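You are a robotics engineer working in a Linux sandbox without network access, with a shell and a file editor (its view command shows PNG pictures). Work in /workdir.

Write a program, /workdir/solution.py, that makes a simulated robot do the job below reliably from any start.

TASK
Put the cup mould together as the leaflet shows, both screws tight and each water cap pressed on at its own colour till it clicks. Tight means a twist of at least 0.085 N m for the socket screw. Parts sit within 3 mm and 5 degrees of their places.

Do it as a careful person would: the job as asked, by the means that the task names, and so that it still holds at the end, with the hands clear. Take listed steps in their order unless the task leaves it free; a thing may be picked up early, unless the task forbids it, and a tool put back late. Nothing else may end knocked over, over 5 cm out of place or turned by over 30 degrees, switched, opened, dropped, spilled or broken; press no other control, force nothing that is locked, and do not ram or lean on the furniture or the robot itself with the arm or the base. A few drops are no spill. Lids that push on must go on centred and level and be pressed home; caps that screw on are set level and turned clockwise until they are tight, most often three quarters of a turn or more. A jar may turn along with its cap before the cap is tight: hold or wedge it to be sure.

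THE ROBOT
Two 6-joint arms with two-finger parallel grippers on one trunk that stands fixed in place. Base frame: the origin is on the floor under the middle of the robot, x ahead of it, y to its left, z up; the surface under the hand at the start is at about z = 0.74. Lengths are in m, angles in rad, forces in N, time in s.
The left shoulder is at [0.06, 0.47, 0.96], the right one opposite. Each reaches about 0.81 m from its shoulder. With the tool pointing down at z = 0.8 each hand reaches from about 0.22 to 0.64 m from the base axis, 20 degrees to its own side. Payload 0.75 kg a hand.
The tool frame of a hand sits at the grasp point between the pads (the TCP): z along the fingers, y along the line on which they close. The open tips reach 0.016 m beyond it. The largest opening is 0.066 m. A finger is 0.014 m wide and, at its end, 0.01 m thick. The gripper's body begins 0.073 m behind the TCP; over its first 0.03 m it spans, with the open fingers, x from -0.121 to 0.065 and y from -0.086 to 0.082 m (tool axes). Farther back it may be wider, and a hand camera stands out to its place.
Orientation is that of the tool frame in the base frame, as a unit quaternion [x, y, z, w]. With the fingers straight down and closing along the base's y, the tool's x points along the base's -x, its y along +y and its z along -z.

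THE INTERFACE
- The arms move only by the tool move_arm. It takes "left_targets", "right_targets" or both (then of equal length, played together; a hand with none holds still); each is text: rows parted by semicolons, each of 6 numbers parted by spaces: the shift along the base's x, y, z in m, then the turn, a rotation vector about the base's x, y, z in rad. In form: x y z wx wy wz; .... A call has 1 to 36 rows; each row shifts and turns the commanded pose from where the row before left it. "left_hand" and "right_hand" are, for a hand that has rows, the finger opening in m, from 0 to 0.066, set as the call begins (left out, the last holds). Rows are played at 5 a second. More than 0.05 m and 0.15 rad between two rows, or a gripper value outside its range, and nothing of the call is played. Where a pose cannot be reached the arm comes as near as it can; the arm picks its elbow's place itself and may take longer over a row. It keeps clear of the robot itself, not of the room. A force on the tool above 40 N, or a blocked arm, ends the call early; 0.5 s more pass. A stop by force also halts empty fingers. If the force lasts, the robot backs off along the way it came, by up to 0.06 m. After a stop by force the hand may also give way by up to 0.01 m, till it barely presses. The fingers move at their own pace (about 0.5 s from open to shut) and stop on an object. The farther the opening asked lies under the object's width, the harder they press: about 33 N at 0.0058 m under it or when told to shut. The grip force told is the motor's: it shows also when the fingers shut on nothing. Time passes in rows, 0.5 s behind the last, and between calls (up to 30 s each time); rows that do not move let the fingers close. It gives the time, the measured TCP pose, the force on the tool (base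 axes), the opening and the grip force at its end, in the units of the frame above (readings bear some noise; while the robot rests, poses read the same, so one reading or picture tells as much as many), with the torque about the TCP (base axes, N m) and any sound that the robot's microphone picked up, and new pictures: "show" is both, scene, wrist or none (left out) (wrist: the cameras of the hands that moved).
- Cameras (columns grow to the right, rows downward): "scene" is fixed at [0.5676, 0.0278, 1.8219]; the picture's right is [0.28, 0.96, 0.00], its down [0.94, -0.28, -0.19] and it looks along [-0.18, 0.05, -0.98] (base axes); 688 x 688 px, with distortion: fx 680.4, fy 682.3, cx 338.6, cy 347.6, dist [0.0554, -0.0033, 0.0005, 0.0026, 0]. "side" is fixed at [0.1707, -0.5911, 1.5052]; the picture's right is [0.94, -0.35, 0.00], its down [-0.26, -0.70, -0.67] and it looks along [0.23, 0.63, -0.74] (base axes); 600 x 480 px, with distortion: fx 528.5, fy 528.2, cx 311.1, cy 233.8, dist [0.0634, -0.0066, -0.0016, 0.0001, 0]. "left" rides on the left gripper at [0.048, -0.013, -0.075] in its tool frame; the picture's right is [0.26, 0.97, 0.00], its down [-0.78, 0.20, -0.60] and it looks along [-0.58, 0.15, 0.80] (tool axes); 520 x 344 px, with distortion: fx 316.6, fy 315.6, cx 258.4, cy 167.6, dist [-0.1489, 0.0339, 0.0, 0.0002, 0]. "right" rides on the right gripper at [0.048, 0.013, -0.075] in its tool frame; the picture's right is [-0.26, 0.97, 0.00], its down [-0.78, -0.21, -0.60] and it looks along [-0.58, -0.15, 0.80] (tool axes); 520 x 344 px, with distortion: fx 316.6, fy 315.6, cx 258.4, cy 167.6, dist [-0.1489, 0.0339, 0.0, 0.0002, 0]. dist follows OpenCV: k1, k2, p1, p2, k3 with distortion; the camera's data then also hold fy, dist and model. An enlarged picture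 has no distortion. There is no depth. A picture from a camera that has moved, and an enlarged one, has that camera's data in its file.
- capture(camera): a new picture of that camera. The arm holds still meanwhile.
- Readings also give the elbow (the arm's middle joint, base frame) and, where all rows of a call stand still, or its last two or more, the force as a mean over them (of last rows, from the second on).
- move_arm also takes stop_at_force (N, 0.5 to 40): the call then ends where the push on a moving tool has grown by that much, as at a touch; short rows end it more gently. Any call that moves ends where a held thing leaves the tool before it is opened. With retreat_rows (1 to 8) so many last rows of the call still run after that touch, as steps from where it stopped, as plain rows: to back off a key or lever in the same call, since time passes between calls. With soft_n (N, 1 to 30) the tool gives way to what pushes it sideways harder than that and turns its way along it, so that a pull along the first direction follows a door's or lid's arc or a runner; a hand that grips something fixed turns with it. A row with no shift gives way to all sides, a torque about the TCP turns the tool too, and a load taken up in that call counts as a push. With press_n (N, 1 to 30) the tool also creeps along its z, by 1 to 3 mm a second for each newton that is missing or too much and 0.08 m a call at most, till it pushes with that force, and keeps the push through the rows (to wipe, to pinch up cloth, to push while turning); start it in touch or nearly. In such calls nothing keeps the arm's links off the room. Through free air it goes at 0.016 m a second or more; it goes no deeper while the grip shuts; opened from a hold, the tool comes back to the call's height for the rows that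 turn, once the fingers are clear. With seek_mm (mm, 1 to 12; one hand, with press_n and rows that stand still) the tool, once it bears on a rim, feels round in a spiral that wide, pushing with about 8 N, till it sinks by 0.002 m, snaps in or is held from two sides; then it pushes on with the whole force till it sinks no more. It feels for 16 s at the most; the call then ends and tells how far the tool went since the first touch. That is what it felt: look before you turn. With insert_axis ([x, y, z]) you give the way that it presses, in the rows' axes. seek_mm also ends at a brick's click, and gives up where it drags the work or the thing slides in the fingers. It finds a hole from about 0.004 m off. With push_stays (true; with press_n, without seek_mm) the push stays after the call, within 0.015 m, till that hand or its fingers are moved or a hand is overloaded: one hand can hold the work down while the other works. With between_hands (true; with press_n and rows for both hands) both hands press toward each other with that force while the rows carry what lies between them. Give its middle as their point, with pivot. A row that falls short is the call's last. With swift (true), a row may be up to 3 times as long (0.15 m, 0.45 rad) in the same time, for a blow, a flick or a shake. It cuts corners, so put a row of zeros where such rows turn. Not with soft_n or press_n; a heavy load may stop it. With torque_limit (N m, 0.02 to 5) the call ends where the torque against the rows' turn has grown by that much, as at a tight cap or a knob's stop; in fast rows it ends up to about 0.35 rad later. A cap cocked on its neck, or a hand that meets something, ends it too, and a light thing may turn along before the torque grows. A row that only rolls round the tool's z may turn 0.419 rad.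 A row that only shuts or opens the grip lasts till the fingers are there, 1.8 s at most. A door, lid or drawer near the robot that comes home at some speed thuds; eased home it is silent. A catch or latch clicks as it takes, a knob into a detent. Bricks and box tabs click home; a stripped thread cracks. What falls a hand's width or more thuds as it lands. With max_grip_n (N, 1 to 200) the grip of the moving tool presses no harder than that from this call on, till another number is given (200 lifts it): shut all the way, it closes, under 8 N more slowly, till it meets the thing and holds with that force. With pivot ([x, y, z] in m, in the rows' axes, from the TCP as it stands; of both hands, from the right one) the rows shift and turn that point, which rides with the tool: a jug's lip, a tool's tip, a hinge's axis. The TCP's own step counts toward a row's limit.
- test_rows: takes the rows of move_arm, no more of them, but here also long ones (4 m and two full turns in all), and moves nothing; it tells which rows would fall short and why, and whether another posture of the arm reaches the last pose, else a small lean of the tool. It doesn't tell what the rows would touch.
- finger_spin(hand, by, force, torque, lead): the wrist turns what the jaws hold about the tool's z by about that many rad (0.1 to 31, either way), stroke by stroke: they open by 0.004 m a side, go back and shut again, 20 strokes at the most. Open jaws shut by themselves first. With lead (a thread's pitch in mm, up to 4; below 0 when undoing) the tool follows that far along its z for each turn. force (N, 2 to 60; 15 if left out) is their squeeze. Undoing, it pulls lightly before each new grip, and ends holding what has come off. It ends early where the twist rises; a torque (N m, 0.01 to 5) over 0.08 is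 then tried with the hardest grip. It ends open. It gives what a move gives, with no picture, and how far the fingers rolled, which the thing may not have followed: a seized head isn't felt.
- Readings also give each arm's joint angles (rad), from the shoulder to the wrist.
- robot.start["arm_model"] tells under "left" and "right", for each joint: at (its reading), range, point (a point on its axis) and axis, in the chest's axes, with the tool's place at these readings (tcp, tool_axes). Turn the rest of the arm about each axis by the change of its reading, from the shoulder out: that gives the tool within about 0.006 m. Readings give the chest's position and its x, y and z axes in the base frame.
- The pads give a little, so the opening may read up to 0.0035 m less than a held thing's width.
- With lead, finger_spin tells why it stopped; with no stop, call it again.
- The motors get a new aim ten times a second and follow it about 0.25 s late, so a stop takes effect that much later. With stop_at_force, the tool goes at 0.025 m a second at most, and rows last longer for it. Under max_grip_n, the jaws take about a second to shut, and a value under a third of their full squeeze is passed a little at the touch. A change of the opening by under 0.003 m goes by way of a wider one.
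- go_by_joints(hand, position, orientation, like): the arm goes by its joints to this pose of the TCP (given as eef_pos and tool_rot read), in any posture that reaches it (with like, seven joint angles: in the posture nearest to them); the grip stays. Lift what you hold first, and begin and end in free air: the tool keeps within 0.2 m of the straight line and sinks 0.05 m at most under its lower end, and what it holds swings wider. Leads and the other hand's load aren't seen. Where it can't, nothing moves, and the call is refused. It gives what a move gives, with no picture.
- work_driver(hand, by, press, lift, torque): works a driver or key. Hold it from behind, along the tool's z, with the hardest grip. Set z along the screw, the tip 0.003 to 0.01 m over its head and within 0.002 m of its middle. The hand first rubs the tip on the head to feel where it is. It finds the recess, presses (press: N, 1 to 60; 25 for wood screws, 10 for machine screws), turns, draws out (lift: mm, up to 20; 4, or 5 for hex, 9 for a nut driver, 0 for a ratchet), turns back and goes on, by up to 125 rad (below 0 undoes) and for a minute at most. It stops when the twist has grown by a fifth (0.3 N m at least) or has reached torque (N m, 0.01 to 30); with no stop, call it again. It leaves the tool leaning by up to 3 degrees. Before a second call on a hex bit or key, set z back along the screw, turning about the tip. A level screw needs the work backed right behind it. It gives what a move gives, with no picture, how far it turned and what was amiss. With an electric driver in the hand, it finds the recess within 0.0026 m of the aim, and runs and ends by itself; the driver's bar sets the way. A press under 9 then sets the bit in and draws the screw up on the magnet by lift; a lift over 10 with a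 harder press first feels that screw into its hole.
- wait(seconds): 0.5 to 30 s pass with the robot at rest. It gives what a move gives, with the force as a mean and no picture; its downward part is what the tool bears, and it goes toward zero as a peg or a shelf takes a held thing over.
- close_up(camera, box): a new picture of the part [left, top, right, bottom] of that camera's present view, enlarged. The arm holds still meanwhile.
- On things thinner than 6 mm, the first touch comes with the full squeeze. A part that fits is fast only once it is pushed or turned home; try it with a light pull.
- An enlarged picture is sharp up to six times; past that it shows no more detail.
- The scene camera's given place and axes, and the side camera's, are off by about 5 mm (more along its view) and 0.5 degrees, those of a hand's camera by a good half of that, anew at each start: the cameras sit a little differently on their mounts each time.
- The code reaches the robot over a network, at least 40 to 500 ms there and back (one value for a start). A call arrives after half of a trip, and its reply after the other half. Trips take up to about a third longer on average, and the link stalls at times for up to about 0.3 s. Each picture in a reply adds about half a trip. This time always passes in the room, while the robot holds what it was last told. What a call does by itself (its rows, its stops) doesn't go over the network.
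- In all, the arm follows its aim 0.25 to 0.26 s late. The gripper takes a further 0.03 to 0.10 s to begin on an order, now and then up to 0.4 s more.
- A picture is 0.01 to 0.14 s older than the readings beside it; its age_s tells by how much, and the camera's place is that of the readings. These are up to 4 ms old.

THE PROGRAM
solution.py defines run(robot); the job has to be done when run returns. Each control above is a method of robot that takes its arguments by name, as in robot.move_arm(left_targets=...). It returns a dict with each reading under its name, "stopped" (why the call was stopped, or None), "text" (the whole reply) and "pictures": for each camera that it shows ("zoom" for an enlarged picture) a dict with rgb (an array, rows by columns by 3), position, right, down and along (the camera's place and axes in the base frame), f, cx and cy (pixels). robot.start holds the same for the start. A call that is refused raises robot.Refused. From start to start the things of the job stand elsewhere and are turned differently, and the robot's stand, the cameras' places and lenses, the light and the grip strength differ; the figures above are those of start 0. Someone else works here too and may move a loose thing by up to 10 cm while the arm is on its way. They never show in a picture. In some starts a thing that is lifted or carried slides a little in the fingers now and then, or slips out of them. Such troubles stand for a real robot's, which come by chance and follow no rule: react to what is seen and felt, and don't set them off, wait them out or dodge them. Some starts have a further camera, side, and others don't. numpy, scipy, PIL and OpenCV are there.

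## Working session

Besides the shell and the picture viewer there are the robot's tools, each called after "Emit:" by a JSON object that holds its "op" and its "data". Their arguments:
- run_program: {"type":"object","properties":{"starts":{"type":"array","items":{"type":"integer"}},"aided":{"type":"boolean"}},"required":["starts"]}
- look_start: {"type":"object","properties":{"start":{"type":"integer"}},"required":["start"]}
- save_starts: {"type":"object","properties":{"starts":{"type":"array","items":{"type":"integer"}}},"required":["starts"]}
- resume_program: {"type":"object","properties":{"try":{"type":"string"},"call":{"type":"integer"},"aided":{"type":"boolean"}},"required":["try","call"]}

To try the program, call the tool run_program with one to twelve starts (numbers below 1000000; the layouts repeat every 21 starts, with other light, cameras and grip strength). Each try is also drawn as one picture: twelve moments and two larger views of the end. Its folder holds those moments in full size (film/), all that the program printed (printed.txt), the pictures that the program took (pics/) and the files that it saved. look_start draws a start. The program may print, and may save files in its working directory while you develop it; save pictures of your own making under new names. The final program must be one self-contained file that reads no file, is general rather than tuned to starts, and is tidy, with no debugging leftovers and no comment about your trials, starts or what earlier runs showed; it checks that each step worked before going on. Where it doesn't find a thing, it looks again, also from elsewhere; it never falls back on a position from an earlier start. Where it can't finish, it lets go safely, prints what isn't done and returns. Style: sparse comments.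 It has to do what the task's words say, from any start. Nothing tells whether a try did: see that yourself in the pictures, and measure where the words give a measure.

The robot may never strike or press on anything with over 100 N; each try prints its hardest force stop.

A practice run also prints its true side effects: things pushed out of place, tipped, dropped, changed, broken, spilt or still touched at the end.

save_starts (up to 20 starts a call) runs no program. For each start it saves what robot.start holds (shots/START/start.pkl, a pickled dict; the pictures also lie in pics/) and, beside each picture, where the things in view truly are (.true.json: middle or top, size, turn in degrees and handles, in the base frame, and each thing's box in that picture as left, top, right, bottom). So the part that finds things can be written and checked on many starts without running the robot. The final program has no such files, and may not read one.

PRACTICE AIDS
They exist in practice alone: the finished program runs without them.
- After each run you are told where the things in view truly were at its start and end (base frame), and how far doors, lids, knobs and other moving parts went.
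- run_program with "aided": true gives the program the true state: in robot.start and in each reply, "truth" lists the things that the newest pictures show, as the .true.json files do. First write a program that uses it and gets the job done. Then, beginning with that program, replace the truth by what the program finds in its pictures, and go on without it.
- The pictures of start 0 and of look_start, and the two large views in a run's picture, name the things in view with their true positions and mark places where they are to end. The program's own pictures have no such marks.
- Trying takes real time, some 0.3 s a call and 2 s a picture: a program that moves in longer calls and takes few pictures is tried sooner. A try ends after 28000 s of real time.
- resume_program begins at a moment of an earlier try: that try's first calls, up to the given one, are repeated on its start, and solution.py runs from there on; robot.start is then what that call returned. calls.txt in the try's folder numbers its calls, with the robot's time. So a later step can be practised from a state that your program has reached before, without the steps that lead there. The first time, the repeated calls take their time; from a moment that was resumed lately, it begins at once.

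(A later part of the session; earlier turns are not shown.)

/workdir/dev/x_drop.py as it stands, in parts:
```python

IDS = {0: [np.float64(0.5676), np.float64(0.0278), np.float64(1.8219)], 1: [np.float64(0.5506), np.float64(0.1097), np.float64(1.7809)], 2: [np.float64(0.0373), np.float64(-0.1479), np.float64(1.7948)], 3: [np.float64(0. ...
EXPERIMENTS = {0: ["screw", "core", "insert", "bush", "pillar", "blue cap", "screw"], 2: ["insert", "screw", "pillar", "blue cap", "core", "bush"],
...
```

```bash
cd /workdir && cat src/shapes.py src/parts.py
```

```text
MM = 0.001
TABLE = 0.74


def circle(r, z, step, centre=(0, 0)):
    a = np.linspace(0, 2 * np.pi, max(12, int(2 * np.pi * r / step)), endpoint=False)
    c, s = np.cos(a), np.sin(a)
    return np.c_[centre[0] + r * c, centre[1] + r * s, z + 0 * a, -s, c, 0 * a]


def segment(a, b, step):
    a, b = np.asarray(a, float), np.asarray(b, float)
    length = np.linalg.norm(b - a)
    n = max(1, int(length / step))
    t = (np.arange(n) + 0.5)[:, None] / n
    return np.c_[a + t * (b - a), np.tile((b - a) / length, (n, 1))]


class Turned:
    """A body of revolution: its profile as (radius, height) in mm, and circles drawn on it."""

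    def __init__(self, profile, marks=(), at=(0, 0, 0)):
        self.profile = np.array(profile, float) * MM
        self.marks = np.array(marks, float).reshape(-1, 2) * MM
        self.at = np.array(at, float) * MM
        r, z = self.profile[:, 0].max(), self.profile[:, 1]
        self.lo, self.hi = self.at + [-r, -r, z.min()], self.at + [r, r, z.max()]
        a, b = self.profile[:-1], self.profile[1:]
        rims = np.vstack([np.linspace(p, q, 1 + int(abs(q[1] - p[1]) / 0.004), endpoint=False) for p, q in zip(a, b)])
        self.skin = np.vstack([circle(r, z, 0.006)[:, :3] for r, z in rims]) + self.at
        d = (b - a) / np.linalg.norm(b - a, axis=1)[:, None]
        inward = 0.12 * MM * np.c_[-d[:, 1], d[:, 0]]
        self.walls = a + inward + 0.12 * MM * d, b + inward - 0.12 * MM * d

    def curves(self, eye, step):
        eye = eye - self.at
        rims = np.vstack([self.profile[:-1], self.marks])
        out = [circle(r, z, step) for r, z in rims if r > 0]
        rho, phi = np.hypot(eye[0], eye[1]), np.arctan2(eye[1], eye[0])
        for (r0, z0), (r1, z1) in zip(self.profile[:-1], self.profile[1:]):
            if z1 - z0 < 2.5 * MM:
                continue
            c = (r0 + (r1 - r0) * (eye[2] - z0) / (z1 - z0)) / (rho + 1e-9)
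            for a in (phi + np.arccos(c), phi - np.arccos(c)) if abs(c) < 1 else ():
                u = np.array([np.cos(a), np.sin(a), 0])
                out.append(segment(r0 * u + z0 * UP, r1 * u + z1 * UP, step))
        return [c + np.r_[self.at, 0, 0, 0] for c in out]

    def rests(self):
        """The poses in which it can come to rest on the plane z = 0, other than on its foot; each is about its middle."""
        r, z = self.profile.T
        weights = np.diff(z) * (r[1:] ** 2 + r[:-1] ** 2)
        centre = np.array([0, weights @ (z[1:] + z[:-1]) / 2 / weights.sum()])
        hull, out = ConvexHull(np.r_[self.profile, self.profile * (-1, 1)]), []
        for ends, (nx, nz, offset) in zip(hull.points[hull.simplices], hull.equations):
            if nx > -1e-6 and nz > -0.9 and ((ends - centre) @ (nz, -nx)).prod() < 0:
                R = ry(np.arctan2(nx, -nz))
                out.append(pose(R, (-R[0, 2] * centre[1], 0, -offset)))
        return out

    def gap(self, P):
        """About how far the points lie outside it, hollows and undercuts counted as filled."""
        P = P - self.at
        r, z = np.hypot(P[:, 0], P[:, 1]), P[:, 2]
        steps = self.profile[self.profile[:, 0] > 0]
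        return np.maximum(np.maximum(r - steps[:, :1], z - steps[:, 1:]).min(0), steps[0, 1] - z)

    def hides(self, P, eye):
        P, D = P - self.at, eye - P
        a, b = self.walls
        dz = np.where(np.abs(D[:, 2:]) < 1e-9, 1e-9, D[:, 2:])
        t0, t1 = (a[:, 1] - P[:, 2:]) / dz, (b[:, 1] - a[:, 1]) / dz
        x0, y0 = P[:, :1] + t0 * D[:, :1], P[:, 1:2] + t0 * D[:, 1:2]
        x1, y1, dr = t1 * D[:, :1], t1 * D[:, 1:2], b[:, 0] - a[:, 0]
        A = x1 * x1 + y1 * y1 - dr * dr + 1e-18
        B = x0 * x1 + y0 * y1 - a[:, 0] * dr
        disc = B * B - A * (x0 * x0 + y0 * y0 - a[:, 0] ** 2)
        hit = np.zeros(len(P), bool)
        for sign in (1, -1):
            s = (-B + sign * np.sqrt(np.abs(disc))) / A
            t = t0 + s * t1
            hit |= ((disc > 0) & (s >= 0) & (s <= 1) & (t > 0) & (t < 1)).any(1)
        return hit


class Hull:
    """A convex body given by its corners in mm, with the edges that show and upright holes (x, y, diameter)."""

    def __init__(self, corners, lines=(), holes=(), marks=(), rounded=False):
        corners = np.array(corners, float) * MM
        self.planes = np.unique(ConvexHull(corners).equations.round(9), axis=0)
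        self.lo, self.hi = corners.min(0), corners.max(0)
        self.skin = np.vstack([segment(a, b, 0.006)[:, :3] for a, b in combinations(corners[:8], 2)])
        self.lines = np.array(lines, float).reshape(-1, 2, 3) * MM
        self.holes = np.array(holes, float).reshape(-1, 3) * MM
        self.marks = np.array(marks, float).reshape(-1, 3) * MM
        self.rounded = rounded

    def curves(self, eye, step):
        lines = self.lines
        if self.rounded:
            faces = np.abs(lines.mean(1) @ self.planes[:, :3].T + self.planes[:, 3]) < 1e-7
            front = self.planes @ np.r_[eye, 1] > 0
            lines = lines[(faces & front).any(1) & (faces & ~front).any(1)]
        out = [segment(a, b, step) for a, b in lines]
        return out + [circle(d / 2, self.hi[2], step, (x, y)) for x, y, d in np.vstack([self.holes, self.marks])]

    def gap(self, P):
        return (self.planes[:, :3] @ P.T + self.planes[:, 3:]).max(0)

    def hides(self, P, eye):
        D = eye - P
        depth, rate = P @ self.planes[:, :3].T + self.planes[:, 3] + 0.15 * MM, D @ self.planes[:, :3].T
        t = -depth / np.where(np.abs(rate) < 1e-12, 1e-12, rate)
        t0 = np.maximum(np.where(rate < 0, t, 0).max(1), 0)
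        t1 = np.minimum(np.where(rate >= 0, t, 1).min(1), 1)
        hit = t0 < t1
        A, B = (P + t0[:, None] * D)[:, :2], (P + t1[:, None] * D)[:, :2]
        for x, y, d in self.holes:
            hit &= np.maximum(np.hypot(*(A - (x, y)).T), np.hypot(*(B - (x, y)).T)) > d / 2 + 0.15 * MM
        return hit


def frame(length, width, z, at=(0, 0)):
    return [(at[0] + sx * length / 2, at[1] + sy * width / 2, z) for sx, sy in ((1, 1), (-1, 1), (-1, -1), (1, -1))]


def sides(corners):
    return [(corners[i - 1], corners[i]) for i in range(4)]


def slab(length, width, z0, z1, holes=(), marks=(), at=(0, 0), foot=True):
    top, bottom = frame(length, width, z1, at), frame(length, width, z0, at)
    return Hull(top + bottom, sides(top) + (sides(bottom) + list(zip(top, bottom)) if foot else []), holes, marks)


def bevelled(length, width, z0, z1, bevel, marks=()):
    """A slab with rounded edges, which show only where they bound it."""
    rims = [frame(length - 2 * b, width - 2 * b, z)
            for b, z in ((bevel, z0), (0, z0 + bevel), (0, z1 - bevel), (bevel, z1))]
    return Hull(sum(rims, []), sum(map(sides, rims), []), (), marks, rounded=True)


def smooth(corners):
    edges = {tuple(sorted(e)) for face in ConvexHull(corners).simplices for e in combinations(face, 2)}
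    return Hull(corners, np.array(corners)[sorted(edges)], rounded=True)


def pebble(size, z, r):
    """A box with all its edges rounded; z is the height of its middle."""
    ways = [np.array(d) / np.linalg.norm(d) for d in product((1, 0), repeat=3) if any(d)]
    return smooth([(np.array(size) / 2 - r + r * d) * s + z * UP for d in ways for s in product((1, -1), repeat=3)])


def hexagon(width, z, points=6):
    """Points round a hexagon that has a flat side toward x."""
    a = np.linspace(0, 2 * np.pi, points + 1)
    r = width / 2 / np.cos(a % (np.pi / 3) - np.pi / 6)
    return np.c_[-r * np.sin(a), r * np.cos(a), z + 0 * a]


def socket(width, floor, top, mouth):
    """The edges in a countersunk hexagon socket."""
    foot, rim = hexagon(width, floor), hexagon(width, top - mouth / 2, 24)
    rim[:, 2] += np.hypot(*rim[:, :2].T)
    lines = [*zip(rim, rim[1:]), *zip(foot, foot[1:]), *zip(foot[1:], rim[4::4])]
    return Hull(frame(20, 20, top) + frame(20, 20, top - 0.4), lines, [(0, 0, mouth)])


def pair(x, y, d):
    return [(x, y, d), (-x, -y, d)]


def solid(*profile):
    return [(0, profile[0][1]), *profile, (0, profile[-1][1])]
SCREW_HOLE = (57, 17)
NIPPLE = (112, -36)
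KEY, KEY_FOOT, HOLDER = 108, 4, 45
MASS = {"stripper": 0.15, "cavity": 0.4, "runner": 0.25}
SHEET = [(-210, 0, 10), (210, 0, 10), (210, 145, 267), (-210, 145, 267)]
SHAPES = {
    "core": [Turned(solid((10.8, 0), (12, 1.2), (12, 20), (15, 20), (15, 30), (14, 30), (10.8, 52), (9, 54)))],
    "ring": [Turned([(16.5, 0), (17.9, 0), (19, 1.1), (19, 8.9), (17.9, 10), (16.5, 10), (15.4, 8.9), (15.4, 1.1),
                     (16.5, 0)])],
    "pillar": [Turned(solid((4.5, 0), (6, 1.5), (6, 68), (4.5, 70)))],
    "insert": [Turned(solid((17.7, 0), (19, 1.3), (19, 27.3), (18.5, 27.8), (9, 27.8), (9, 38), (7.5, 40)))],
    "screw": [Turned(solid((2.3, 0), (3, 0.7), (3, 18), (5, 18), (5, 23.5), (4.5, 24)), [(3.3, 24)])],
    "bush": [Turned(solid((4.9, 0), (6, 1.1), (6, 13.5), (12, 13.5), (12, 24.3), (10.8, 25.5)), [(2.9, 25.5)])],
    "collar": [Turned([(13.6, 0), (22.8, 0), (24, 1.2), (24, 10.8), (22.8, 12), (13.6, 12), (12.4, 10.8), (12.4, 1.2),
                       (13.6, 0)])],
    **dict.fromkeys(("red cap", "blue cap"), [Turned(solid((10.9, 0), (10.9, 17.5), (9.5, 17.5), (9.5, 23.6), (6.5, 27)))]),
    "stripper": [slab(170, 52, 0, 10, pair(72, 0, 13.5) + pair(30, 0, 39.6))],
    "cavity": [slab(170, 52, 0, 28, pair(72, 0, 12.9) + pair(30, 0, 38.4) + pair(*SCREW_HOLE, 5.8))],
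    "runner": [slab(170, 52, 0, 14, pair(72, 0, 12.8) + pair(30, 0, 19.3) + pair(*SCREW_HOLE, 6.7) + [(0, 0, 12.4)])],
    "base": [slab(180, 64, 12, 32, pair(72, 0, 12.4) + pair(30, 0, 24.4), foot=False),
             bevelled(269.6, 115.8, 0, 12.15, 1.1, [(s * NIPPLE[0], NIPPLE[1], 33.9) for s in (1, -1)]),
             *[Turned(solid((4.45, 12), (4.45, 27), (3.4, 28)), at=(s * NIPPLE[0], NIPPLE[1], 0)) for s in (1, -1)],
             *[Turned(solid((4.55, 13.9), (2, 14)), at=(s * x, y, 0)) for s in (1, -1)
               for x, y in ((120, 44), (60, -47))]],
    "rack": [slab(230, 28, 2.5, 26, [(-100, 0, 13.8), (-55, 0, 13.8), (-10, 0, 13.6), (35, 0, 7.2), (75, 0, 7.2)],
                  foot=False), slab(254, 28, 0, 2.5, foot=False)],
    "holder": [slab(32, 32, 3, HOLDER, [(0, 0, 8)]), slab(56, 32, 0, 3, marks=pair(21.4, 0, 7), foot=False)],
    "key": [pebble((80.2, 16, 20), KEY - 10, 3.75), smooth([*hexagon(4.85, 0)[1:], *hexagon(4.85, KEY - 20)[1:]])],
    "leaflet": [Hull(SHEET + [(x, 150, 0) for x, _, _ in SHEET[:2]] + [(x, -4, 0) for x, _, _ in SHEET[:2]],
                     sides(SHEET))],
}
THREADED = [Turned(SHAPES["screw"][0].profile / MM, [(3.3, 24), *((3, z) for z in np.arange(1.5, 17, 2.2))])]
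SOCKET = [socket(5.2, 20.4, 24, 6.6)]


def fingers(opening, margin=0.0):
    """Both fingers in the tool frame; with a margin they only serve to hide things."""
    out = []
    for s in (1, -1):
        def rim(x0, x1, y0, y1, z):
            corners = ((x1 + margin, y0 - margin), (x0 - margin, y0 - margin), (x0 - margin, y1 + margin),
                       (x1 + margin, y1 + margin))
            return [np.array((x, s * (opening / MM / 2 + y), z)) for x, y in corners]
        tip, mid = rim(-0.9, 9.1, 0, 1.3, 15.3 + margin), rim(-19, 19.6, 4.7, 24.7, -38)
        lines = [(a, a + (b - a) * k) for a, b, k in zip(tip, mid, (0.8, 1, 0.1, 0.6))] + [tip[:2]]
        out.append(Hull(tip + mid, lines))
        if margin:
            out.append(Hull(mid + rim(-25, 26, 5.5, 24, -44) + rim(-28, 29, 6, 24, -50) + rim(-28, 29, 6, 24, -58)
                            + rim(-22, 22, 6, 26, -75)))
    return out
```

```bash
cd /workdir && cat src/vision.py src/find.py
```

```text
class View:
    """A picture with its lens; T is the camera's pose in the base frame."""

    def __init__(self, picture):
        self.rgb = picture["rgb"]
        self.h, self.w = self.rgb.shape[:2]
        self.light = cv2.GaussianBlur(self.rgb.astype(np.float32) ** 2 / 256, (0, 0), 0.6)
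        self.f = np.array([picture["f"], picture.get("fy", picture["f"])])
        self.c = np.array([picture["cx"], picture["cy"]])
        self.dist = picture.get("dist", np.zeros(5))
        axes = np.c_[picture["right"], picture["down"], picture["along"]]
        self.T = pose(Rotation.from_matrix(axes).as_matrix(), picture["position"])
        self.cache = {}
        self.white = np.ones(3)

    @property
    def img(self):
        return np.sqrt(np.sqrt(self.light) + 0.5) * 64

    def columns_and_rows(self, x, y, z):
        """Where points given in the camera's own frame show."""
        z = np.maximum(z, 1e-4)
        x, y = x / z, y / z
        k1, k2, p1, p2, fx, fy, cx, cy = map(float, (*self.dist[:4], *self.f, *self.c))
        if k1:
            r2 = np.minimum(x * x + y * y, 2.0)
            scale = 1 + r2 * (k1 + k2 * r2) + 2 * p1 * y + 2 * p2 * x
            x, y = x * scale + p2 * r2, y * scale + p1 * r2
        return x * fx + cx, y * fy + cy

    def pixels(self, X):
        return np.stack(self.columns_and_rows(X[..., 0], X[..., 1], X[..., 2]), -1)

    def project(self, X):
        return self.pixels(apply(inv(self.T), X))

    def within(self, uv, margin=3):
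        return ((uv > margin) & (uv < (self.w - 1 - margin, self.h - 1 - margin))).all(-1)

    def sample(self, uv, img=None):
        uv = uv.astype(np.float32)
        return cv2.remap(self.img if img is None else img, uv[..., 0], uv[..., 1], cv2.INTER_LINEAR,
                         borderMode=cv2.BORDER_REPLICATE)

    def ridges(self, slack):
        """Per edge direction, how clear an edge lies within about slack pixels, from 0 to 255."""
        if slack not in self.cache:
            self.cache[slack] = (255 * ridge_maps(self.img, slack) + 0.5).astype(np.uint8)
        return self.cache[slack]

    def edges(self):
        return self.ridges(2).max(0) / np.float32(255)

    def discount(self, uv, slack):
        """Takes the edges at these pixels, which belong to other things, as saying nothing."""
        known = np.zeros((self.h, self.w), np.uint8)
        known[tuple(uv.round().astype(int).T[::-1])] = 1
        self.cache[slack] = np.minimum(self.ridges(slack), 255 - 178 * cv2.dilate(known, np.ones((2 * slack + 1,) * 2)))


def ridge_maps(img, slack):
    gx, gy = cv2.Sobel(img, -1, 1, 0) / 8, cv2.Sobel(img, -1, 0, 1) / 8
    xx, xy, yy = (gx * gx).sum(2), (gx * gy).sum(2), (gy * gy).sum(2)
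    disc = cv2.getStructuringElement(cv2.MORPH_ELLIPSE, (2 * (slack // 2) + 1,) * 2)
    maps = []
    for a in np.arange(8) * np.pi / 8:
        c, s = np.float32(np.cos(a)), np.float32(np.sin(a))
        across = np.maximum(xx * c * c + 2 * xy * c * s + yy * s * s, 0)
        g = np.maximum(np.sqrt(across) - 2 * np.sqrt(np.maximum(xx + yy - across, 0)) - 0.7, 0)
        maps.append(cv2.GaussianBlur(cv2.dilate(g / (g + 4), disc), (0, 0), 0.3 + 0.4 * slack))
    return np.array(maps)


def direction_bins(n):
    return np.round(np.arctan2(n[..., 1], n[..., 0]) * 8 / np.pi).astype(int) % 8


def hidden(X, eye, bodies):
    """Which of the points X the bodies, (solids, pose) pairs, hide from the eye."""
    out = np.zeros(len(X), bool)
    D = eye - X
    for solids, T in bodies:
        back = inv(T)
        for s in solids:
            C = apply(T, (s.lo + s.hi) / 2) - X
            t = np.clip((C * D).sum(1) / (D * D).sum(1), 0, 1)
            near = ~out & (((C - t[:, None] * D) ** 2).sum(1) < ((s.hi - s.lo) ** 2).sum() / 4)
            if near.any():
                out[near] = s.hides(apply(back, X[near]), apply(back, eye))
    return out


def outline(view, solids, T, others=(), spacing=4.0, margin=3):
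    """Points and directions, in the body's own frame, of the edges that the camera sees."""
    eye = view.T[:3, 3]
    own = apply(inv(T), eye)
    E = np.vstack([c for s in solids
                   for c in s.curves(own, spacing * np.linalg.norm(own - (s.lo + s.hi) / 2) / view.f[0])])
    X = apply(T, E[:, :3])
    seen = view.within(view.project(X), margin) & (apply(inv(view.T), X)[:, 2] > 0.01)
    seen[seen] = ~hidden(X[seen], eye, [(solids, T), *others])
    return E[seen]


def pixels_and_normals(view, E, T):
    C = inv(view.T) @ T
    uv = view.pixels(apply(C, E[:, :3]))
    d = view.pixels(apply(C, E[:, :3] + 1e-4 * E[:, 3:])) - uv
    d /= np.linalg.norm(d, axis=1)[:, None] + 1e-12
    return uv, np.c_[-d[:, 1], d[:, 0]]


def nearest_edges(view, uv, n, reach):
    """Signed distance to the likeliest edge from each point, and how clear that edge is (0 to 1)."""
    s = np.arange(-2 * reach - 2, 2 * reach + 3) / 2
    line = uv[:, None] + s[None, :, None] * n[:, None]
    t = 1.5 * np.c_[n[:, 1], -n[:, 0]][:, None]
    left, middle, right = (view.sample(line + k * t, view.light) for k in (-1, 0, 1))
    mean = (left + middle + right) / 3
    across = np.linalg.norm(mean[:, 2:] - mean[:, :-2], axis=2)
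    g = np.maximum(across - np.linalg.norm(right - left, axis=2)[:, 1:-1] / 3, 0)
    s, peak = s[2:-2], g[:, 1:-1]
    contrast = peak * 16 / (mean[:, 2:-2].mean(2) + 1) ** 0.75
    clear = contrast / (contrast + 8)
    merit = np.where((peak >= g[:, :-2]) & (peak > g[:, 2:]) & (contrast > 2), clear, 0)
    merit = merit * np.exp(-(s / (0.8 * reach)) ** 2)
    i, k = np.arange(len(uv)), merit.argmax(1)
    a, b, c = g[i, k], g[i, k + 1], g[i, k + 2]
    fine = np.clip(0.5 * (a - c) / np.minimum(a - 2 * b + c, -1e-6), -0.5, 0.5)
    return s[k] + fine / 2, np.where(merit[i, k] > 0, clear[i, k], 0)


def shift_scores(view, E, T, shifts, slack):
    """How well the outline lies on edges for each of the shifts (base axes)."""
    if not len(E):
        return np.zeros(len(shifts))
    bins = direction_bins(pixels_and_normals(view, E, T)[1])
    X, maps, scores = apply(inv(view.T) @ T, E[:, :3]).T.astype(np.float32), view.ridges(slack), []
    for part in np.array_split((shifts @ view.T[:3, :3]).astype(np.float32), 1 + len(shifts) * len(E) // 30000):
        u, v = view.columns_and_rows(*(X[k] + part[:, k, None] for k in range(3)))
        inside = (u > 0) & (u < view.w - 1) & (v > 0) & (v < view.h - 1)
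        index = (bins * view.h + (v + 0.5).astype(np.int32)) * view.w + (u + 0.5).astype(np.int32)
        scores.append((maps.take(index, mode="clip") * inside).sum(1))
    return np.concatenate(scores) / (255 * len(E))


def grid(*axes):
    """All combinations of offsets; each axis is (direction, half range, step)."""
    values = [np.arange(-int(half / step), int(half / step) + 1) * step for _, half, step in axes]
    return np.stack(np.meshgrid(*values), -1).reshape(-1, len(axes)) @ np.array([a[0] for a in axes])


def motion(x, pivot):
    R = rot(x[3:])
    return pose(R, pivot + x[:3] - R @ pivot)


def small_motion(D, point):
    return np.r_[apply(D, point) - point, rotvec(D[:3, :3])]


def scene_outline(view, bodies, fixed, spacing):
    """The seen edges of all bodies, in the base frame."""
    out = [np.zeros((0, 6))]
    for i, (solids, T) in enumerate(bodies):
        E = outline(view, solids, T, [*bodies[:i], *bodies[i + 1:], *fixed], spacing)
        out.append(np.c_[apply(T, E[:, :3]), E[:, 3:] @ T[:3, :3].T])
    return np.vstack(out)


def align(view, bodies, fixed, pivot, spread, reaches=(6, 4, 3, 2, 2), start=np.zeros(6), spacing=3.0):
    """Moves the bodies as one till their edges lie on the picture's.

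    spread is the prior: six deviations (shift, turn about the pivot), or a matrix whose columns are
    the likely errors. Gives the motion, the share of edges found, and the motion's covariance."""
    B = np.diag(spread) if np.ndim(spread) == 1 else spread
    u = np.linalg.lstsq(B, start, rcond=None)[0]
    share, H, E = 0.0, np.eye(B.shape[1]), None
    for k, reach in enumerate(reaches):
        D = motion(B @ u, pivot)
        if E is None or k == len(reaches) - 2:
            E = scene_outline(view, [(s, D @ T) for s, T in bodies], fixed, spacing)
            E = np.c_[apply(inv(D), E[:, :3]), E[:, 3:] @ D[:3, :3]]
        if len(E) < 8:
            break
        uv, n = pixels_and_normals(view, E, D)
        d, w = nearest_edges(view, uv, n, reach)
        X, eps = apply(D, E[:, :3]), 1e-5
        slope = np.stack([((view.project(X + e * eps) - uv) * n).sum(1) / eps for e in np.eye(3)], 1)
        J = np.c_[slope, np.cross(X - apply(D, pivot), slope)] @ B
        step = np.zeros_like(u)
        for _ in range(5):
            weight = w / (1 + ((d - J @ step) / (0.1 + reach / 4)) ** 2)
            H = (J.T * weight) @ J + np.eye(len(u))
            step = np.linalg.solve(H, J.T @ (weight * d) - u)
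        u = u + step
        share = np.mean((w > 0.25) & (np.abs(d - J @ step) < 0.9))
    return motion(B @ u, pivot), share, B @ np.linalg.inv(H) @ B.T




AREA = np.array([(0.2, -0.66), (0.84, 0.68)])
X, Y = np.eye(3)[:2]


def plan_view(view, height, step):
    """Where a grid of points at this height over the table lies in the picture, and the grid's x and y."""
    x, y = (np.arange(a, b, step) for a, b in AREA.T)
    return view.project(np.stack([*np.meshgrid(x, y), np.full((len(y), len(x)), TABLE + height)], -1)), x, y


def best_places(maps, x, y, points, channels, count):
    """Slides and turns a flat pattern over the maps; channels(yaw) tells which map each of its points reads."""
    step = x[1] - x[0]
    pad = int(np.abs(points[:, :2]).max() * 1.5 / step)
    maps = np.pad(maps, ((0, 0), (pad, pad), (pad, pad)))
    best, yaw = np.zeros((2, len(y), len(x)), np.float32)
    for a in np.radians(np.arange(-90, 90, 3)):
        score = np.zeros_like(best)
        for (i, j, _), k in zip(np.round(points @ rz(a).T / step).astype(int) + pad, channels(a)):
            score += maps[k, j:j + len(y), i:i + len(x)]
        yaw[score > best] = a
        best = np.maximum(best, score)
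    out = []
    for _ in range(count):
        j, i = np.unravel_index(best.argmax(), best.shape)
        out.append(pose(rz(yaw[j, i]), (x[i], y[j], TABLE)))
        cv2.circle(best, (int(i), int(j)), int(0.025 / step), 0, -1)
    return out


def flat_search(view, solid, count):
    """Likely poses, but for half a turn, of a flat-topped body on the table."""
    uv, x, y = plan_view(view, solid.hi[2], 0.002)
    E = np.vstack(solid.curves(UP, 0.006))
    E = E[E[:, 2] > solid.hi[2] - 1e-6]
    maps = ridge_maps(view.sample(uv), 2) * view.within(uv)
    return best_places(maps, x, y, E[:, :3], lambda a: direction_bins(E[:, 3:] @ rz(a + np.pi / 2).T), count)


def table_colour(view, hiding=()):
    points = grid((X, 0.2, 0.01), (Y, 0.6, 0.01)) + (0.47, 0, TABLE)
    uv = view.project(points)
    seen = view.within(uv) & ~hidden(points, view.T[:3, 3], hiding)
    return np.median(view.sample(uv[None], view.rgb)[0, seen] if seen.any() else view.rgb.reshape(-1, 3), 0) + 1.0


def tint(view, uv):
    """How much warmer (red over blue) and redder (red over green) than the table the picture is there."""
    r, g, b = np.moveaxis((view.sample(uv, view.rgb) + 1.0) / view.white, -1, 0)
    return (r - b) / (r + b), (r - g) / (r + g)


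def find_handle(view):
    handle = SHAPES["key"][0]
    uv, x, y = plan_view(view, handle.hi[2] - 0.004, 0.002)
    warm, red = tint(view, uv)
    orange = (warm > 0.3) & (warm > 1.3 * red) & (red > 0.1) & view.within(uv)
    inside = grid((X, 0.037, 0.004), (Y, 0.005, 0.005))
    around = np.vstack([grid((X, 0.037, 0.004)) + s * 0.018 * Y for s in (1, -1)])
    maps = np.array([orange, -0.5 * orange], np.float32)
    return best_places(maps, x, y, np.vstack([inside, around]), lambda a: [0] * len(inside) + [1] * len(around), 1)[0]


def find_leaflet(view, base):
    """The sheet stands behind the mould, and is brighter than what lies around it."""
    sheet = SHAPES["leaflet"][0]
    E = np.vstack(sheet.curves(UP, 0.02))
    inward = np.cross(np.cross(*sheet.lines[:2, 1] - sheet.lines[:2, 0]), E[:, 3:])
    inward /= np.linalg.norm(inward, axis=1)[:, None]
    grey = np.log(view.rgb.mean(2, dtype=np.float32) + 10)
    shifts = grid((base[:3, 0], 0.16, 0.004), (base[:3, 1], 0.12, 0.004))
    best = (-np.inf, None)
    for a in np.radians(np.arange(-30, 31, 2)):
        T = base @ pose(rz(a), 0.27 * Y)
        inner, outer = (view.project((apply(T, E[:, :3] + k * inward) + shifts[:, None]).astype(np.float32))
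                        for k in (0.003, -0.015))
        score = (np.minimum(view.sample(inner, grey) - view.sample(outer, grey), 0.4) * view.within(outer)).sum(1)
        best = max(best, (score.max(), pose(p=shifts[score.argmax()]) @ T), key=lambda b: b[0])
    return best[1]


def clearest(views, point):
    """The view in which the point lies farthest from the border."""
    def room(view):
        uv = view.project(point)
        return min(*uv, *((view.w, view.h) - uv))
    return max(views, key=room)


def pixel_size(view, point):
    return np.linalg.norm(view.T[:3, 3] - point) / view.f[0]


def match(view, solids, T, others):
    """How well a body's edges show (0 to 1), how much of it is in sight, and its tint."""
    spacing = min(4.0, 0.003 / pixel_size(view, T[:3, 3]))
    E = outline(view, solids, T, others, spacing)
    if len(E) < 8:
        return 0.0, 0.0, (0.0, 0.0)
    sight = len(E) / len(outline(view, solids, T, (), spacing, -1e4))
    colour = [float(c.mean()) for c in tint(view, pixels_and_normals(view, E, T)[0][None])]
    return float(shift_scores(view, E, T, np.zeros((1, 3)), 2)[0]), sight, colour


def cell_search(view, solids, T, half):
    """The best place for the body within half of T on its plane, and its score."""
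    size = pixel_size(view, T[:3, 3])
    E = outline(view, solids, T, (), max(4.0, np.linalg.norm(solids[0].hi - solids[0].lo) / size / 12), -1e4)
    shifts = grid((X, half + size, 3 * size), (Y, half + size, 3 * size))
    scores = shift_scores(view, E, T, shifts, 4)
    return scores.max(), pose(p=shifts[scores.argmax()]) @ T


def slide(view, solids, T, others, reach=5, rise=1e-6):
    """The pose on its plane, give or take rise, in which the body fits the picture best."""
    turn = 1e-6 if isinstance(solids[0], Turned) and abs(T[2, 2]) > 0.9 else 0.06
    spread, middle = [0.004, 0.004, rise, 1e-6, 1e-6, turn], apply(T, (solids[0].lo + solids[0].hi) / 2)
    return align(view, [(solids, T)], others, middle, spread, (reach, 4, 3, 2, 2))[0] @ T


def pinpoint(view, bodies, others, pivot, doubt):
    """Like align, for a covariance as the prior. It searches first, and takes no depth from how large things show."""
    size, E = pixel_size(view, pivot), scene_outline(view, bodies, others, 5)
    if len(E) < 8:
        return np.eye(4), 0.0, doubt
    H = null_space([np.r_[pivot - view.T[:3, 3], 0, 0, 0]]).T
    prior = H @ doubt @ H.T + 1e-12 * np.eye(5)
    shifts = grid(*[(a, 2.5 * np.sqrt(a @ doubt[:3, :3] @ a), 2 * size) for a in view.T[:3, :2].T])
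    costs = (shifts @ np.linalg.inv(doubt[:3, :3] + np.eye(3) * (2 * size) ** 2) * shifts).sum(1)
    start = np.r_[shifts[(shift_scores(view, E, np.eye(4), shifts, 4) - 0.004 * costs).argmax()], 0, 0, 0]
    D, share, C = align(view, bodies, others, pivot, H.T @ np.linalg.cholesky(prior), (6, 4, 3, 2, 2), start)
    gain = doubt @ H.T @ np.linalg.inv(prior)
    left = doubt - gain @ (prior - H @ C @ H.T) @ gain.T + np.diag([size] * 3 + [10 * size] * 3) ** 2
    return motion(gain @ H @ small_motion(D, pivot), pivot), share, left


def bearings(view, solids, T, others, P):
    """For each of the shifts P, how well a thin thing shows at best, and at which turn about the line of sight."""
    foot, tilts, step = T[:3, 3], np.linspace(-0.18, 0.18, 13), 0.0003
    ray = (foot - view.T[:3, 3]) / np.linalg.norm(foot - view.T[:3, 3])
    axes = null_space([ray])
    cells, index = np.unique((P @ axes / step).round() @ (1, 1j), return_inverse=True)
    E, shifts = scene_outline(view, [(solids, T)], others, 6), step * np.c_[cells.real, cells.imag] @ axes.T
    scores = np.array([shift_scores(view, E, motion(np.r_[0, 0, 0, a * ray], foot), shifts, 4) - a * a for a in tilts])
    return scores.max(0)[index], tilts[scores.argmax(0)][index], ray * (1, 1, 0)


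def cross_bearing(looks, solids, T):
    """The pose near T in which a thin thing shows best in all the pictures, and how well it does.

    Each picture comes with the bodies that may hide it."""
    P, found = grid((X, 0.008, 0.0004), (Y, 0.008, 0.0004), (UP, 0.00101, 0.0005)), []
    for rise in np.arange(-3, 4) * 0.0025:
        scores, tilts, rays = map(np.array, zip(*(bearings(view, solids, pose(p=rise * UP) @ T, others, P) for view, others in looks)))
        total = scores.mean(0) - np.minimum(10 * np.hypot(*P[:, :2].T), 0.04) - np.minimum(15 * np.abs(P[:, 2] + rise), 0.05)
        k = total.argmax()
        found.append((total[k], np.r_[P[k] + rise * UP, np.linalg.solve(rays.T @ rays + 0.02 * np.eye(3), rays.T @ tilts[:, k])]))
    score, x = max(found, key=first)
    return motion(x, T[:3, 3]) @ T, score


def track(looks, solids, T):
    """The exact pose of a thin thing from pictures of it."""
    for view, others in looks:
        view.discount(view.project(scene_outline(view, others, [], 2)[:, :3]), 4)
    found, score = cross_bearing(looks, THREADED if solids is SHAPES["screw"] else solids, T)
    T, doubt = found if score > 0.35 else T, np.diag([0.0008] * 3 + [0.025, 0.025, 0.015]) ** 2
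    for view, others in looks:
        D, share, left = pinpoint(view, [(solids, T)], others, T[:3, 3], doubt)
        log("   load", round(score, 2), round(share, 2), (small_motion(D, T[:3, 3]) * 1e3).round(2))  #D
        if share > 0.3:
            T, doubt = D @ T, left + np.diag([1e-4, 1e-4, 5e-4, 0.008, 0.008, 0]) ** 2
    return T, score


def socket_heading(view, screw, others):
    """The heading of a flat side of the screw's socket, but for sixths of a turn, and how well it shows."""
    D = pinpoint(view, [(SHAPES["screw"], screw)], others, screw[:3, 3], np.diag([0.0007] * 3 + [1e-6] * 3) ** 2)[0]
    poses = [pose(rz(yaw), apply(D, screw[:3, 3])) for yaw in np.radians(np.arange(0, 60, 3))]
    outlines, shifts = [outline(view, SOCKET, T, others, 1.5) for T in poses], grid((X, 2e-4, 1e-4), (Y, 2e-4, 1e-4))
    if min(map(len, outlines)) < 20:
        raise Trouble("the screw's socket is hidden")
    T = poses[np.argmax([shift_scores(view, E, T, shifts, 1).max() for E, T in zip(outlines, poses)])]
    D, share, _ = align(view, [(SOCKET, T)], others, T[:3, 3], [3e-4] * 3 + [1e-6, 1e-6, 0.1], (4, 3, 2, 2), spacing=1.5)
    return yaw_of(D @ T), share


def distances(view, bodies):
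    """How many pixels each pixel lies from the bodies."""
    free = np.ones((view.h, view.w), np.uint8)
    for solids, T in bodies:
        for s in solids:
            P = apply(inv(view.T) @ T, s.skin)
            uv = view.pixels(P[(P[:, 2] > 0.01) & (np.hypot(P[:, 0], P[:, 1]) < 1.4 * P[:, 2])])
            if len(uv) > 2:
                cv2.fillConvexPoly(free, cv2.convexHull(uv.round().astype(np.int32)), 0)
    return cv2.distanceTransform(free, cv2.DIST_L2, 3)


def on_table(view, uv):
    """Whether the picture has the table's tint at these places."""
    return np.abs(tint(view, uv)).max(0) < 0.06


def novelty(view, thing, others):
    """Near 1 where edges that no other thing explains fill the thing's outline, with bare table around."""
    own, free, edges = distances(view, [thing.body]), distances(view, others) > 4, view.edges()
    ring = free & (own > 4) & (own < 4 + 0.006 / pixel_size(view, thing.middle))
    inside, around = (free & (own < 3) & (edges > 0.5)).sum(), (ring & (edges > 0.62)).sum()
    foreign = ~on_table(view, np.argwhere(ring)[None, :30000, ::-1]) if ring.any() else np.zeros(1)
    return inside / (inside + 5 * around + foreign.sum() + 0.3 * (free & (own > 0) & (own < 1.5)).sum() + 10)
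```

```bash
cd /workdir && for s in 0 2 3 10 14; do echo == $s; dev/L 022_start$s | grep -E "NOTE|TROUBLE|postures|TRUE|^\[[^]]*\] (direct|turn round|core|ring|pillar|insert|screw|bush|red cap|blue cap) " | sed -E "s/np.float64//g; s/'size': [^]]*\], //; s/'name': //; s/ p[0-9]+ [0-9]+s [0-9]+r [0-9]+c//; s/, 'foot_top_z.*//" | awk '/TRUE/{ if ($0 ~ /tilt.: 0$/) next } {print}' | cut -c1-165 | grep -v "direct\|postures"; done | head -150
```

```text
== 0
[52] NOTE dropped screw [0.5575 0.019 0.74 ]
[65] NOTE examined screw 0.39 [0.5775 0.0111 0.7443] [0.5 0.86 0.11]
[65] TRUE {'socket screw', 'centre': [0.57, 0.005, 0.744], 'yaw': 166.0, 'tilt': 82
[65] turn round None
[65] NOTE no way screw
[78] NOTE dropped core [ 0.5134 -0.2851 0.74 ]
[100] NOTE examined core 0.56 [ 0.5073 -0.2225 0.755 ] [-0.14 0.99 0. ]
[100] TRUE {'copper core', 'centre': [0.499, -0.229, 0.755], 'yaw': -176.0, 'tilt': 90
[100] core right 54.0 [((3.2), (0.0), 0.044, 0.055, 0.025, 0.0), ((1.2), (0.0), 0.044, 0.055, 0.025, 0.0)] [ 0.5111 -0.2493 0.755 ] [0.3 0.1 0.74] False
[155] TROUBLE the right arm was stopped: out of reach
[171] NOTE examined core 0.57 [0.3059 0.1113 0.767 ] [0. 0. 1.]
[171] NOTE stands core 1
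[182] NOTE dropped insert [ 0.4015 -0.1839 0.74 ]
[198] NOTE examined insert 0.47 [ 0.3978 -0.0976 0.76 ] [-0. 0. -1.]
[198] TRUE {'steel cavity insert', 'centre': [0.388, -0.104, 0.76], 'yaw': 158.0, 'tilt': 180
[198] turn round None
[198] NOTE no way insert
[209] NOTE dropped bush [0.4435 0.2148 0.74 ]
[223] NOTE examined bush 0.66 [0.4475 0.2585 0.7528] [-0. 0. -1.]
[223] TRUE {'sprue bush', 'centre': [0.439, 0.252, 0.753], 'yaw': -60.0, 'tilt': 180
[223] turn round None
[223] NOTE no way bush
[241] NOTE dropped pillar [0.6046 0.1361 0.744 ]
[254] NOTE examined pillar 0.64 [0.6072 0.1375 0.779 ] [0. 0. 1.]
[254] NOTE stands pillar 0
[256] TROUBLE the blue cap is not where it was
[272] NOTE examined blue cap 0.63 [0.3635 0.1915 0.7535] [0. 0. 1.]
[272] NOTE stands blue cap 0
[294] NOTE dropped screw [0.586 0.0552 0.74 ]
[316] NOTE examined screw 0.44 [0.5463 0.059 0.7443] [0.06 0.99 0.11]
[316] TRUE {'socket screw', 'centre': [0.537, 0.052, 0.744], 'yaw': -174.0, 'tilt': 82
[316] TRUE {'socket screw', 'centre': [0.57, 0.005, 0.744], 'yaw': 166.0, 'tilt': 82
[316] NOTE no way screw
[316] NOTE end 254
== 2
[43] NOTE dropped insert [ 0.2984 -0.3455 0.74 ]
[58] NOTE examined insert 0.62 [ 0.2969 -0.2429 0.759 ] [-0. -0.74 -0.67]
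[58] TRUE {'steel cavity insert', 'centre': [0.289, -0.247, 0.759], 'yaw': -38.0, 'tilt': 133
[58] turn round 1.4
[58] insert right 96.0 [((0.4), (0.0), 0.032, 0.055, 0.025, 0.0), ((0.7), (0.0), 0.032, 0.055, 0.025, 0.0)] [ 0.2969 -0.228 0.7724] [ 0.42 -0.3957 0.759 ] False
[83] TRUE {'steel cavity insert', 'centre': [0.415, -0.382, 0.759], 'yaw': 180.0, 'tilt': 90
[83] insert right 50.0 [((0.2), (0.0), 0.032, 0.055, 0.025, 0.0), ((1.6), (2.49), 0.032, 0.055, 0.034, 0.0)] [ 0.4213 -0.3976 0.759 ] [ 0.26 -0.02 0.74] False
[94] TROUBLE the right arm was stopped: stopped in row 28 (right hand): the held thing left the tool; the commanded pose is now the measured one
[110] NOTE examined insert 0.28 [ 0.2588 -0.0194 0.76 ] [0. 0. 1.]
[131] NOTE examined insert 0.44 [ 0.2587 -0.0188 0.76 ] [0. 0. 1.]
[131] NOTE stands insert 1
[145] NOTE dropped screw [ 0.4488 -0.235 0.74 ]
[158] NOTE examined screw 0.48 [ 0.4537 -0.2416 0.7443] [-0.66 0.74 0.11]
[158] TRUE {'socket screw', 'centre': [0.447, -0.246, 0.744], 'yaw': -163.0, 'tilt': 82
[158] screw right 46.0 [((1.6), (0.0), 0.024, 0.055, 0.025, 0.0), ((1.4), (1.96), 0.024, 0.055, 0.025, 0.0)] [ 0.4616 -0.2505 0.7429] [0.32 0. 0.74] False
[160] TROUBLE the screw is not where it was
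[160] TRUE {'socket screw', 'centre': [0.373, -0.23, 0.744], 'yaw': -72.0, 'tilt': 82
[175] NOTE examined screw 0.5 [ 0.3806 -0.2253 0.7443] [-0.98 0.14 0.11]
[175] TRUE {'socket screw', 'centre': [0.373, -0.23, 0.744], 'yaw': -72.0, 'tilt': 82
[175] screw right 50.0 [((3.8), (0.0), 0.019, 0.055, 0.025, 0.0), ((1.6), (1.96), 0.024, 0.055, 0.025, 0.0)] [ 0.3924 -0.227 0.7429] [0.32 0. 0.74] False
[179] TROUBLE the right arm was stopped: out of reach
[179] TRUE {'socket screw', 'centre': [0.373, -0.23, 0.744], 'yaw': -72.0, 'tilt': 82
[205] NOTE examined screw 0.44 [ 0.3812 -0.2246 0.7443] [-0.99 0.12 0.11]
[205] TRUE {'socket screw', 'centre': [0.373, -0.23, 0.744], 'yaw': -72.0, 'tilt': 82
[205] screw right 54.0 [((3.8), (0.0), 0.019, 0.055, 0.025, 0.0), ((1.9), (1.96), 0.024, 0.055, 0.025, 0.0)] [ 0.393 -0.226 0.7429] [0.32 0. 0.74] False
[233] TRUE {'socket screw', 'centre': [0.31, -0.01, 0.744], 'yaw': -9.0, 'tilt': 82
[233] NOTE stands screw 2
[255] NOTE dropped pillar [0.5539 0.0346 0.744 ]
[268] NOTE examined pillar 0.15 [0.5772 0.0157 0.746 ] [0. 1. 0.]
[268] TRUE {'guide pillar', 'centre': [0.54, 0.045, 0.79], 'yaw': -103.0, 'tilt': 35
[286] NOTE examined screw 0.58 [ 0.3176 -0.0055 0.7443] [-0. -0.99 0.11]
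[286] TRUE {'socket screw', 'centre': [0.31, -0.01, 0.744], 'yaw': -9.0, 'tilt': 82
[298] NOTE examined pillar 0.11 [0.5828 0.0815 0.775 ] [0. 0. 1.]
[298] TRUE {'guide pillar', 'centre': [0.54, 0.045, 0.79], 'yaw': -103.0, 'tilt': 35
[340] NOTE examined pillar 0.17 [0.6623 0.0751 0.746 ] [-0. -1. 0.]
[340] TRUE {'guide pillar', 'centre': [0.54, 0.045, 0.79], 'yaw': -103.0, 'tilt': 35
[352] TROUBLE not found
[352] TRUE {'guide pillar', 'centre': [0.54, 0.045, 0.79], 'yaw': -103.0, 'tilt': 35
[369] NOTE dropped blue cap [0.2836 0.0505 0.74 ]
[385] NOTE examined blue cap 0.43 [0.2819 0.0318 0.7509] [-0.06 -1. 0. ]
[385] TRUE {'blue water cap', 'centre': [0.275, 0.028, 0.751], 'yaw': 177.0, 'tilt': 90
[385] blue cap right 54.0 [((12.3), (0.0), 0.036, 0.055, 0.025, 0.0), ((1.6), (-0.13), 0.036, 0.055, 0.025, 0.0)] [0.2827 0.0453 0.7509] [0.3 0.06 0.74] False
[400] TROUBLE the right arm was stopped: out of reach
[400] TRUE {'blue water cap', 'centre': [0.275, 0.028, 0.751], 'yaw': 177.0, 'tilt': 90
[414] NOTE examined insert 0.51 [ 0.2486 -0.0491 0.76 ] [0. 0. 1.]
[424] NOTE examined blue cap 0.43 [0.2822 0.0318 0.7509] [-0.06 -1. 0. ]
[424] TRUE {'blue water cap', 'centre': [0.275, 0.028, 0.751], 'yaw': 177.0, 'tilt': 90
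[424] blue cap right 50.0 [((2.8), (0.0), 0.036, 0.055, 0.025, 0.0), ((1.6), (2.62), 0.036, 0.055, 0.025, 0.0)] [0.283 0.0453 0.7509] [0.24 0.04 0.74] False
[449] NOTE stands blue cap 1
[461] NOTE dropped core [ 0.5752 -0.4176 0.74 ]
[482] NOTE examined core 0.53 [ 0.5739 -0.4466 0.755 ] [-0.06 -1. 0. ]
[482] TRUE {'copper core', 'centre': [0.567, -0.452, 0.755], 'yaw': -3.0, 'tilt': 90
[482] core right 46.0 [((0.5), (0.0), 0.044, 0.055, 0.025, 0.0), ((1.1), (1.96), 0.044, 0.055, 0.025, 0.0)] [ 0.5755 -0.4196 0.755 ] [0.3 0.06 0.74] False
[504] NOTE stands core 0
[514] TROUBLE the right arm was stopped: stopped in row 9 (right hand): the held thing left the tool; the commanded pose is now the measured one
[539] NOTE examined bush 0.54 [ 0.4048 -0.4907 0.7527] [-0. -0. -1.]
[539] TRUE {'sprue bush', 'centre': [0.398, -0.495, 0.753], 'yaw': 180.0, 'tilt': 180
[539] turn round None
[539] NOTE no way bush
[539] NOTE end 263
== 3
[38] TROUBLE the core is not where it was
[53] NOTE examined core 0.48 [ 0.306 -0.1925 0.767 ] [0. 0. 1.]
[53] NOTE stands core 0
[72] NOTE dropped pillar [0.6006 0.075 0.744 ]
[86] NOTE examined pillar 0.14 [0.6253 0.0339 0.775 ] [0. 0. 1.]
[86] TRUE {'guide pillar', 'centre': [0.594, 0.092, 0.792], 'yaw': -100.0, 'tilt': 24
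[107] NOTE examined pillar 0.14 [0.6195 0.0973 0.746 ] [-1. -0.06 0. ]
[107] TRUE {'guide pillar', 'centre': [0.594, 0.092, 0.792], 'yaw': -100.0, 'tilt': 24
[119] NOTE examined pillar 0.3 [0.6609 0.1556 0.746 ] [0.2 0.98 0. ]
[119] TRUE {'guide pillar', 'centre': [0.594, 0.092, 0.792], 'yaw': -100.0, 'tilt': 24
[146] NOTE examined pillar 0.12 [0.6413 0.1058 0.746 ] [-0.66 -0.75 0. ]
[146] TRUE {'guide pillar', 'centre': [0.594, 0.092, 0.792], 'yaw': -100.0, 'tilt': 24
[158] NOTE examined pillar 0.17 [0.6109 0.0988 0.775 ] [0. 0. 1.]
[158] TRUE {'guide pillar', 'centre': [0.594, 0.092, 0.792], 'yaw': -100.0, 'tilt': 24
[179] TROUBLE not found
[179] TRUE {'guide pillar', 'centre': [0.594, 0.092, 0.792], 'yaw': -100.0, 'tilt': 24
[191] NOTE dropped bush [ 0.4202 -0.2301 0.74 ]
[207] NOTE examined bush 0.42 [ 0.4237 -0.194 0.7528] [-0. -0. -1.]
[207] TRUE {'sprue bush', 'centre': [0.42, -0.188, 0.753], 'yaw': -16.0, 'tilt': 180
[207] turn round None
[207] NOTE no way bush
[222] NOTE dropped screw [ 0.5522 -0.1147 0.74 ]
[248] NOTE examined screw 0.54 [ 0.5423 -0.131 0.7443] [-0.12 -0.99 0.11]
[248] TRUE {'socket screw', 'centre': [0.54, -0.126, 0.744], 'yaw': -5.0, 'tilt': 82
[248] turn round 6.3
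[248] screw right 84.0 [((5.6), (0.0), 0.019, 0.055, 0.025, 0.0), ((0.4), (0.0), 0.024, 0.055, 0.025, 0.0)] [ 0.5437 -0.1191 0.7429] [ 0.4496 -0.2904 0.7429] False
[265] TROUBLE the fingers missed the screw
[265] TRUE {'socket screw', 'centre': [0.541, -0.126, 0.744], 'yaw': -4.0, 'tilt': 82
[291] NOTE examined screw 0.46 [ 0.5436 -0.1304 0.7443] [-0.14 -0.98 0.11]
[291] TRUE {'socket screw', 'centre': [0.541, -0.126, 0.744], 'yaw': -4.0, 'tilt': 82
[291] turn round 6.1
[291] screw right 72.0 [((4.8), (0.0), 0.019, 0.055, 0.025, 0.0), ((0.5), (0.0), 0.024, 0.055, 0.025, 0.0)] [ 0.5453 -0.1186 0.7429] [ 0.4496 -0.2904 0.7429] False
[314] TRUE {'socket screw', 'centre': [0.453, -0.28, 0.744], 'yaw': 138.0, 'tilt': 82
[314] screw right 54.0 [((1.1), (0.0), 0.024, 0.055, 0.025, 0.0), ((1.4), (-0.13), 0.024, 0.055, 0.025, 0.0)] [ 0.4481 -0.2932 0.7429] [0.3 0.04 0.74] False
[328] TROUBLE the right arm was stopped: out of reach
[332] TROUBLE the right arm was stopped: out of reach
[332] TRUE {'socket screw', 'centre': [0.294, 0.048, 0.773], 'yaw': 96.0, 'tilt': 1
[334] TROUBLE the right arm was stopped: out of reach
[334] TRUE {'socket screw', 'centre': [0.292, 0.047, 0.789], 'yaw': 96.0, 'tilt': 1
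[338] NOTE end 289
== 10
[57] NOTE dropped pillar [ 0.5852 -0.0734 0.744 ]
[92] NOTE examined pillar 0.01 [ 0.1611 -0.4163 0.746 ] [ 0.6 -0.8 0. ]
[92] TRUE {'guide pillar', 'centre': [0.595, -0.078, 0.791], 'yaw': -102.0, 'tilt': 28
[118] NOTE examined pillar 0.12 [ 0.6088 -0.1062 0.746 ] [0. 1. 0.]
[118] TRUE {'guide pillar', 'centre': [0.595, -0.078, 0.791], 'yaw': -102.0, 'tilt': 28
[129] NOTE examined pillar 0.11 [ 0.6053 -0.033 0.775 ] [0. 0. 1.]
[129] TRUE {'guide pillar', 'centre': [0.595, -0.078, 0.791], 'yaw': -102.0, 'tilt': 28
[147] TROUBLE not found
[147] TRUE {'guide pillar', 'centre': [0.595, -0.078, 0.791], 'yaw': -102.0, 'tilt': 28
[160] NOTE dropped bush [ 0.4796 -0.4341 0.74 ]
[178] NOTE examined bush 0.54 [ 0.4796 -0.4694 0.7528] [-0. -0. -1.]
[178] TRUE {'sprue bush', 'centre': [0.492, -0.462, 0.753], 'yaw': -58.0, 'tilt': 180
```

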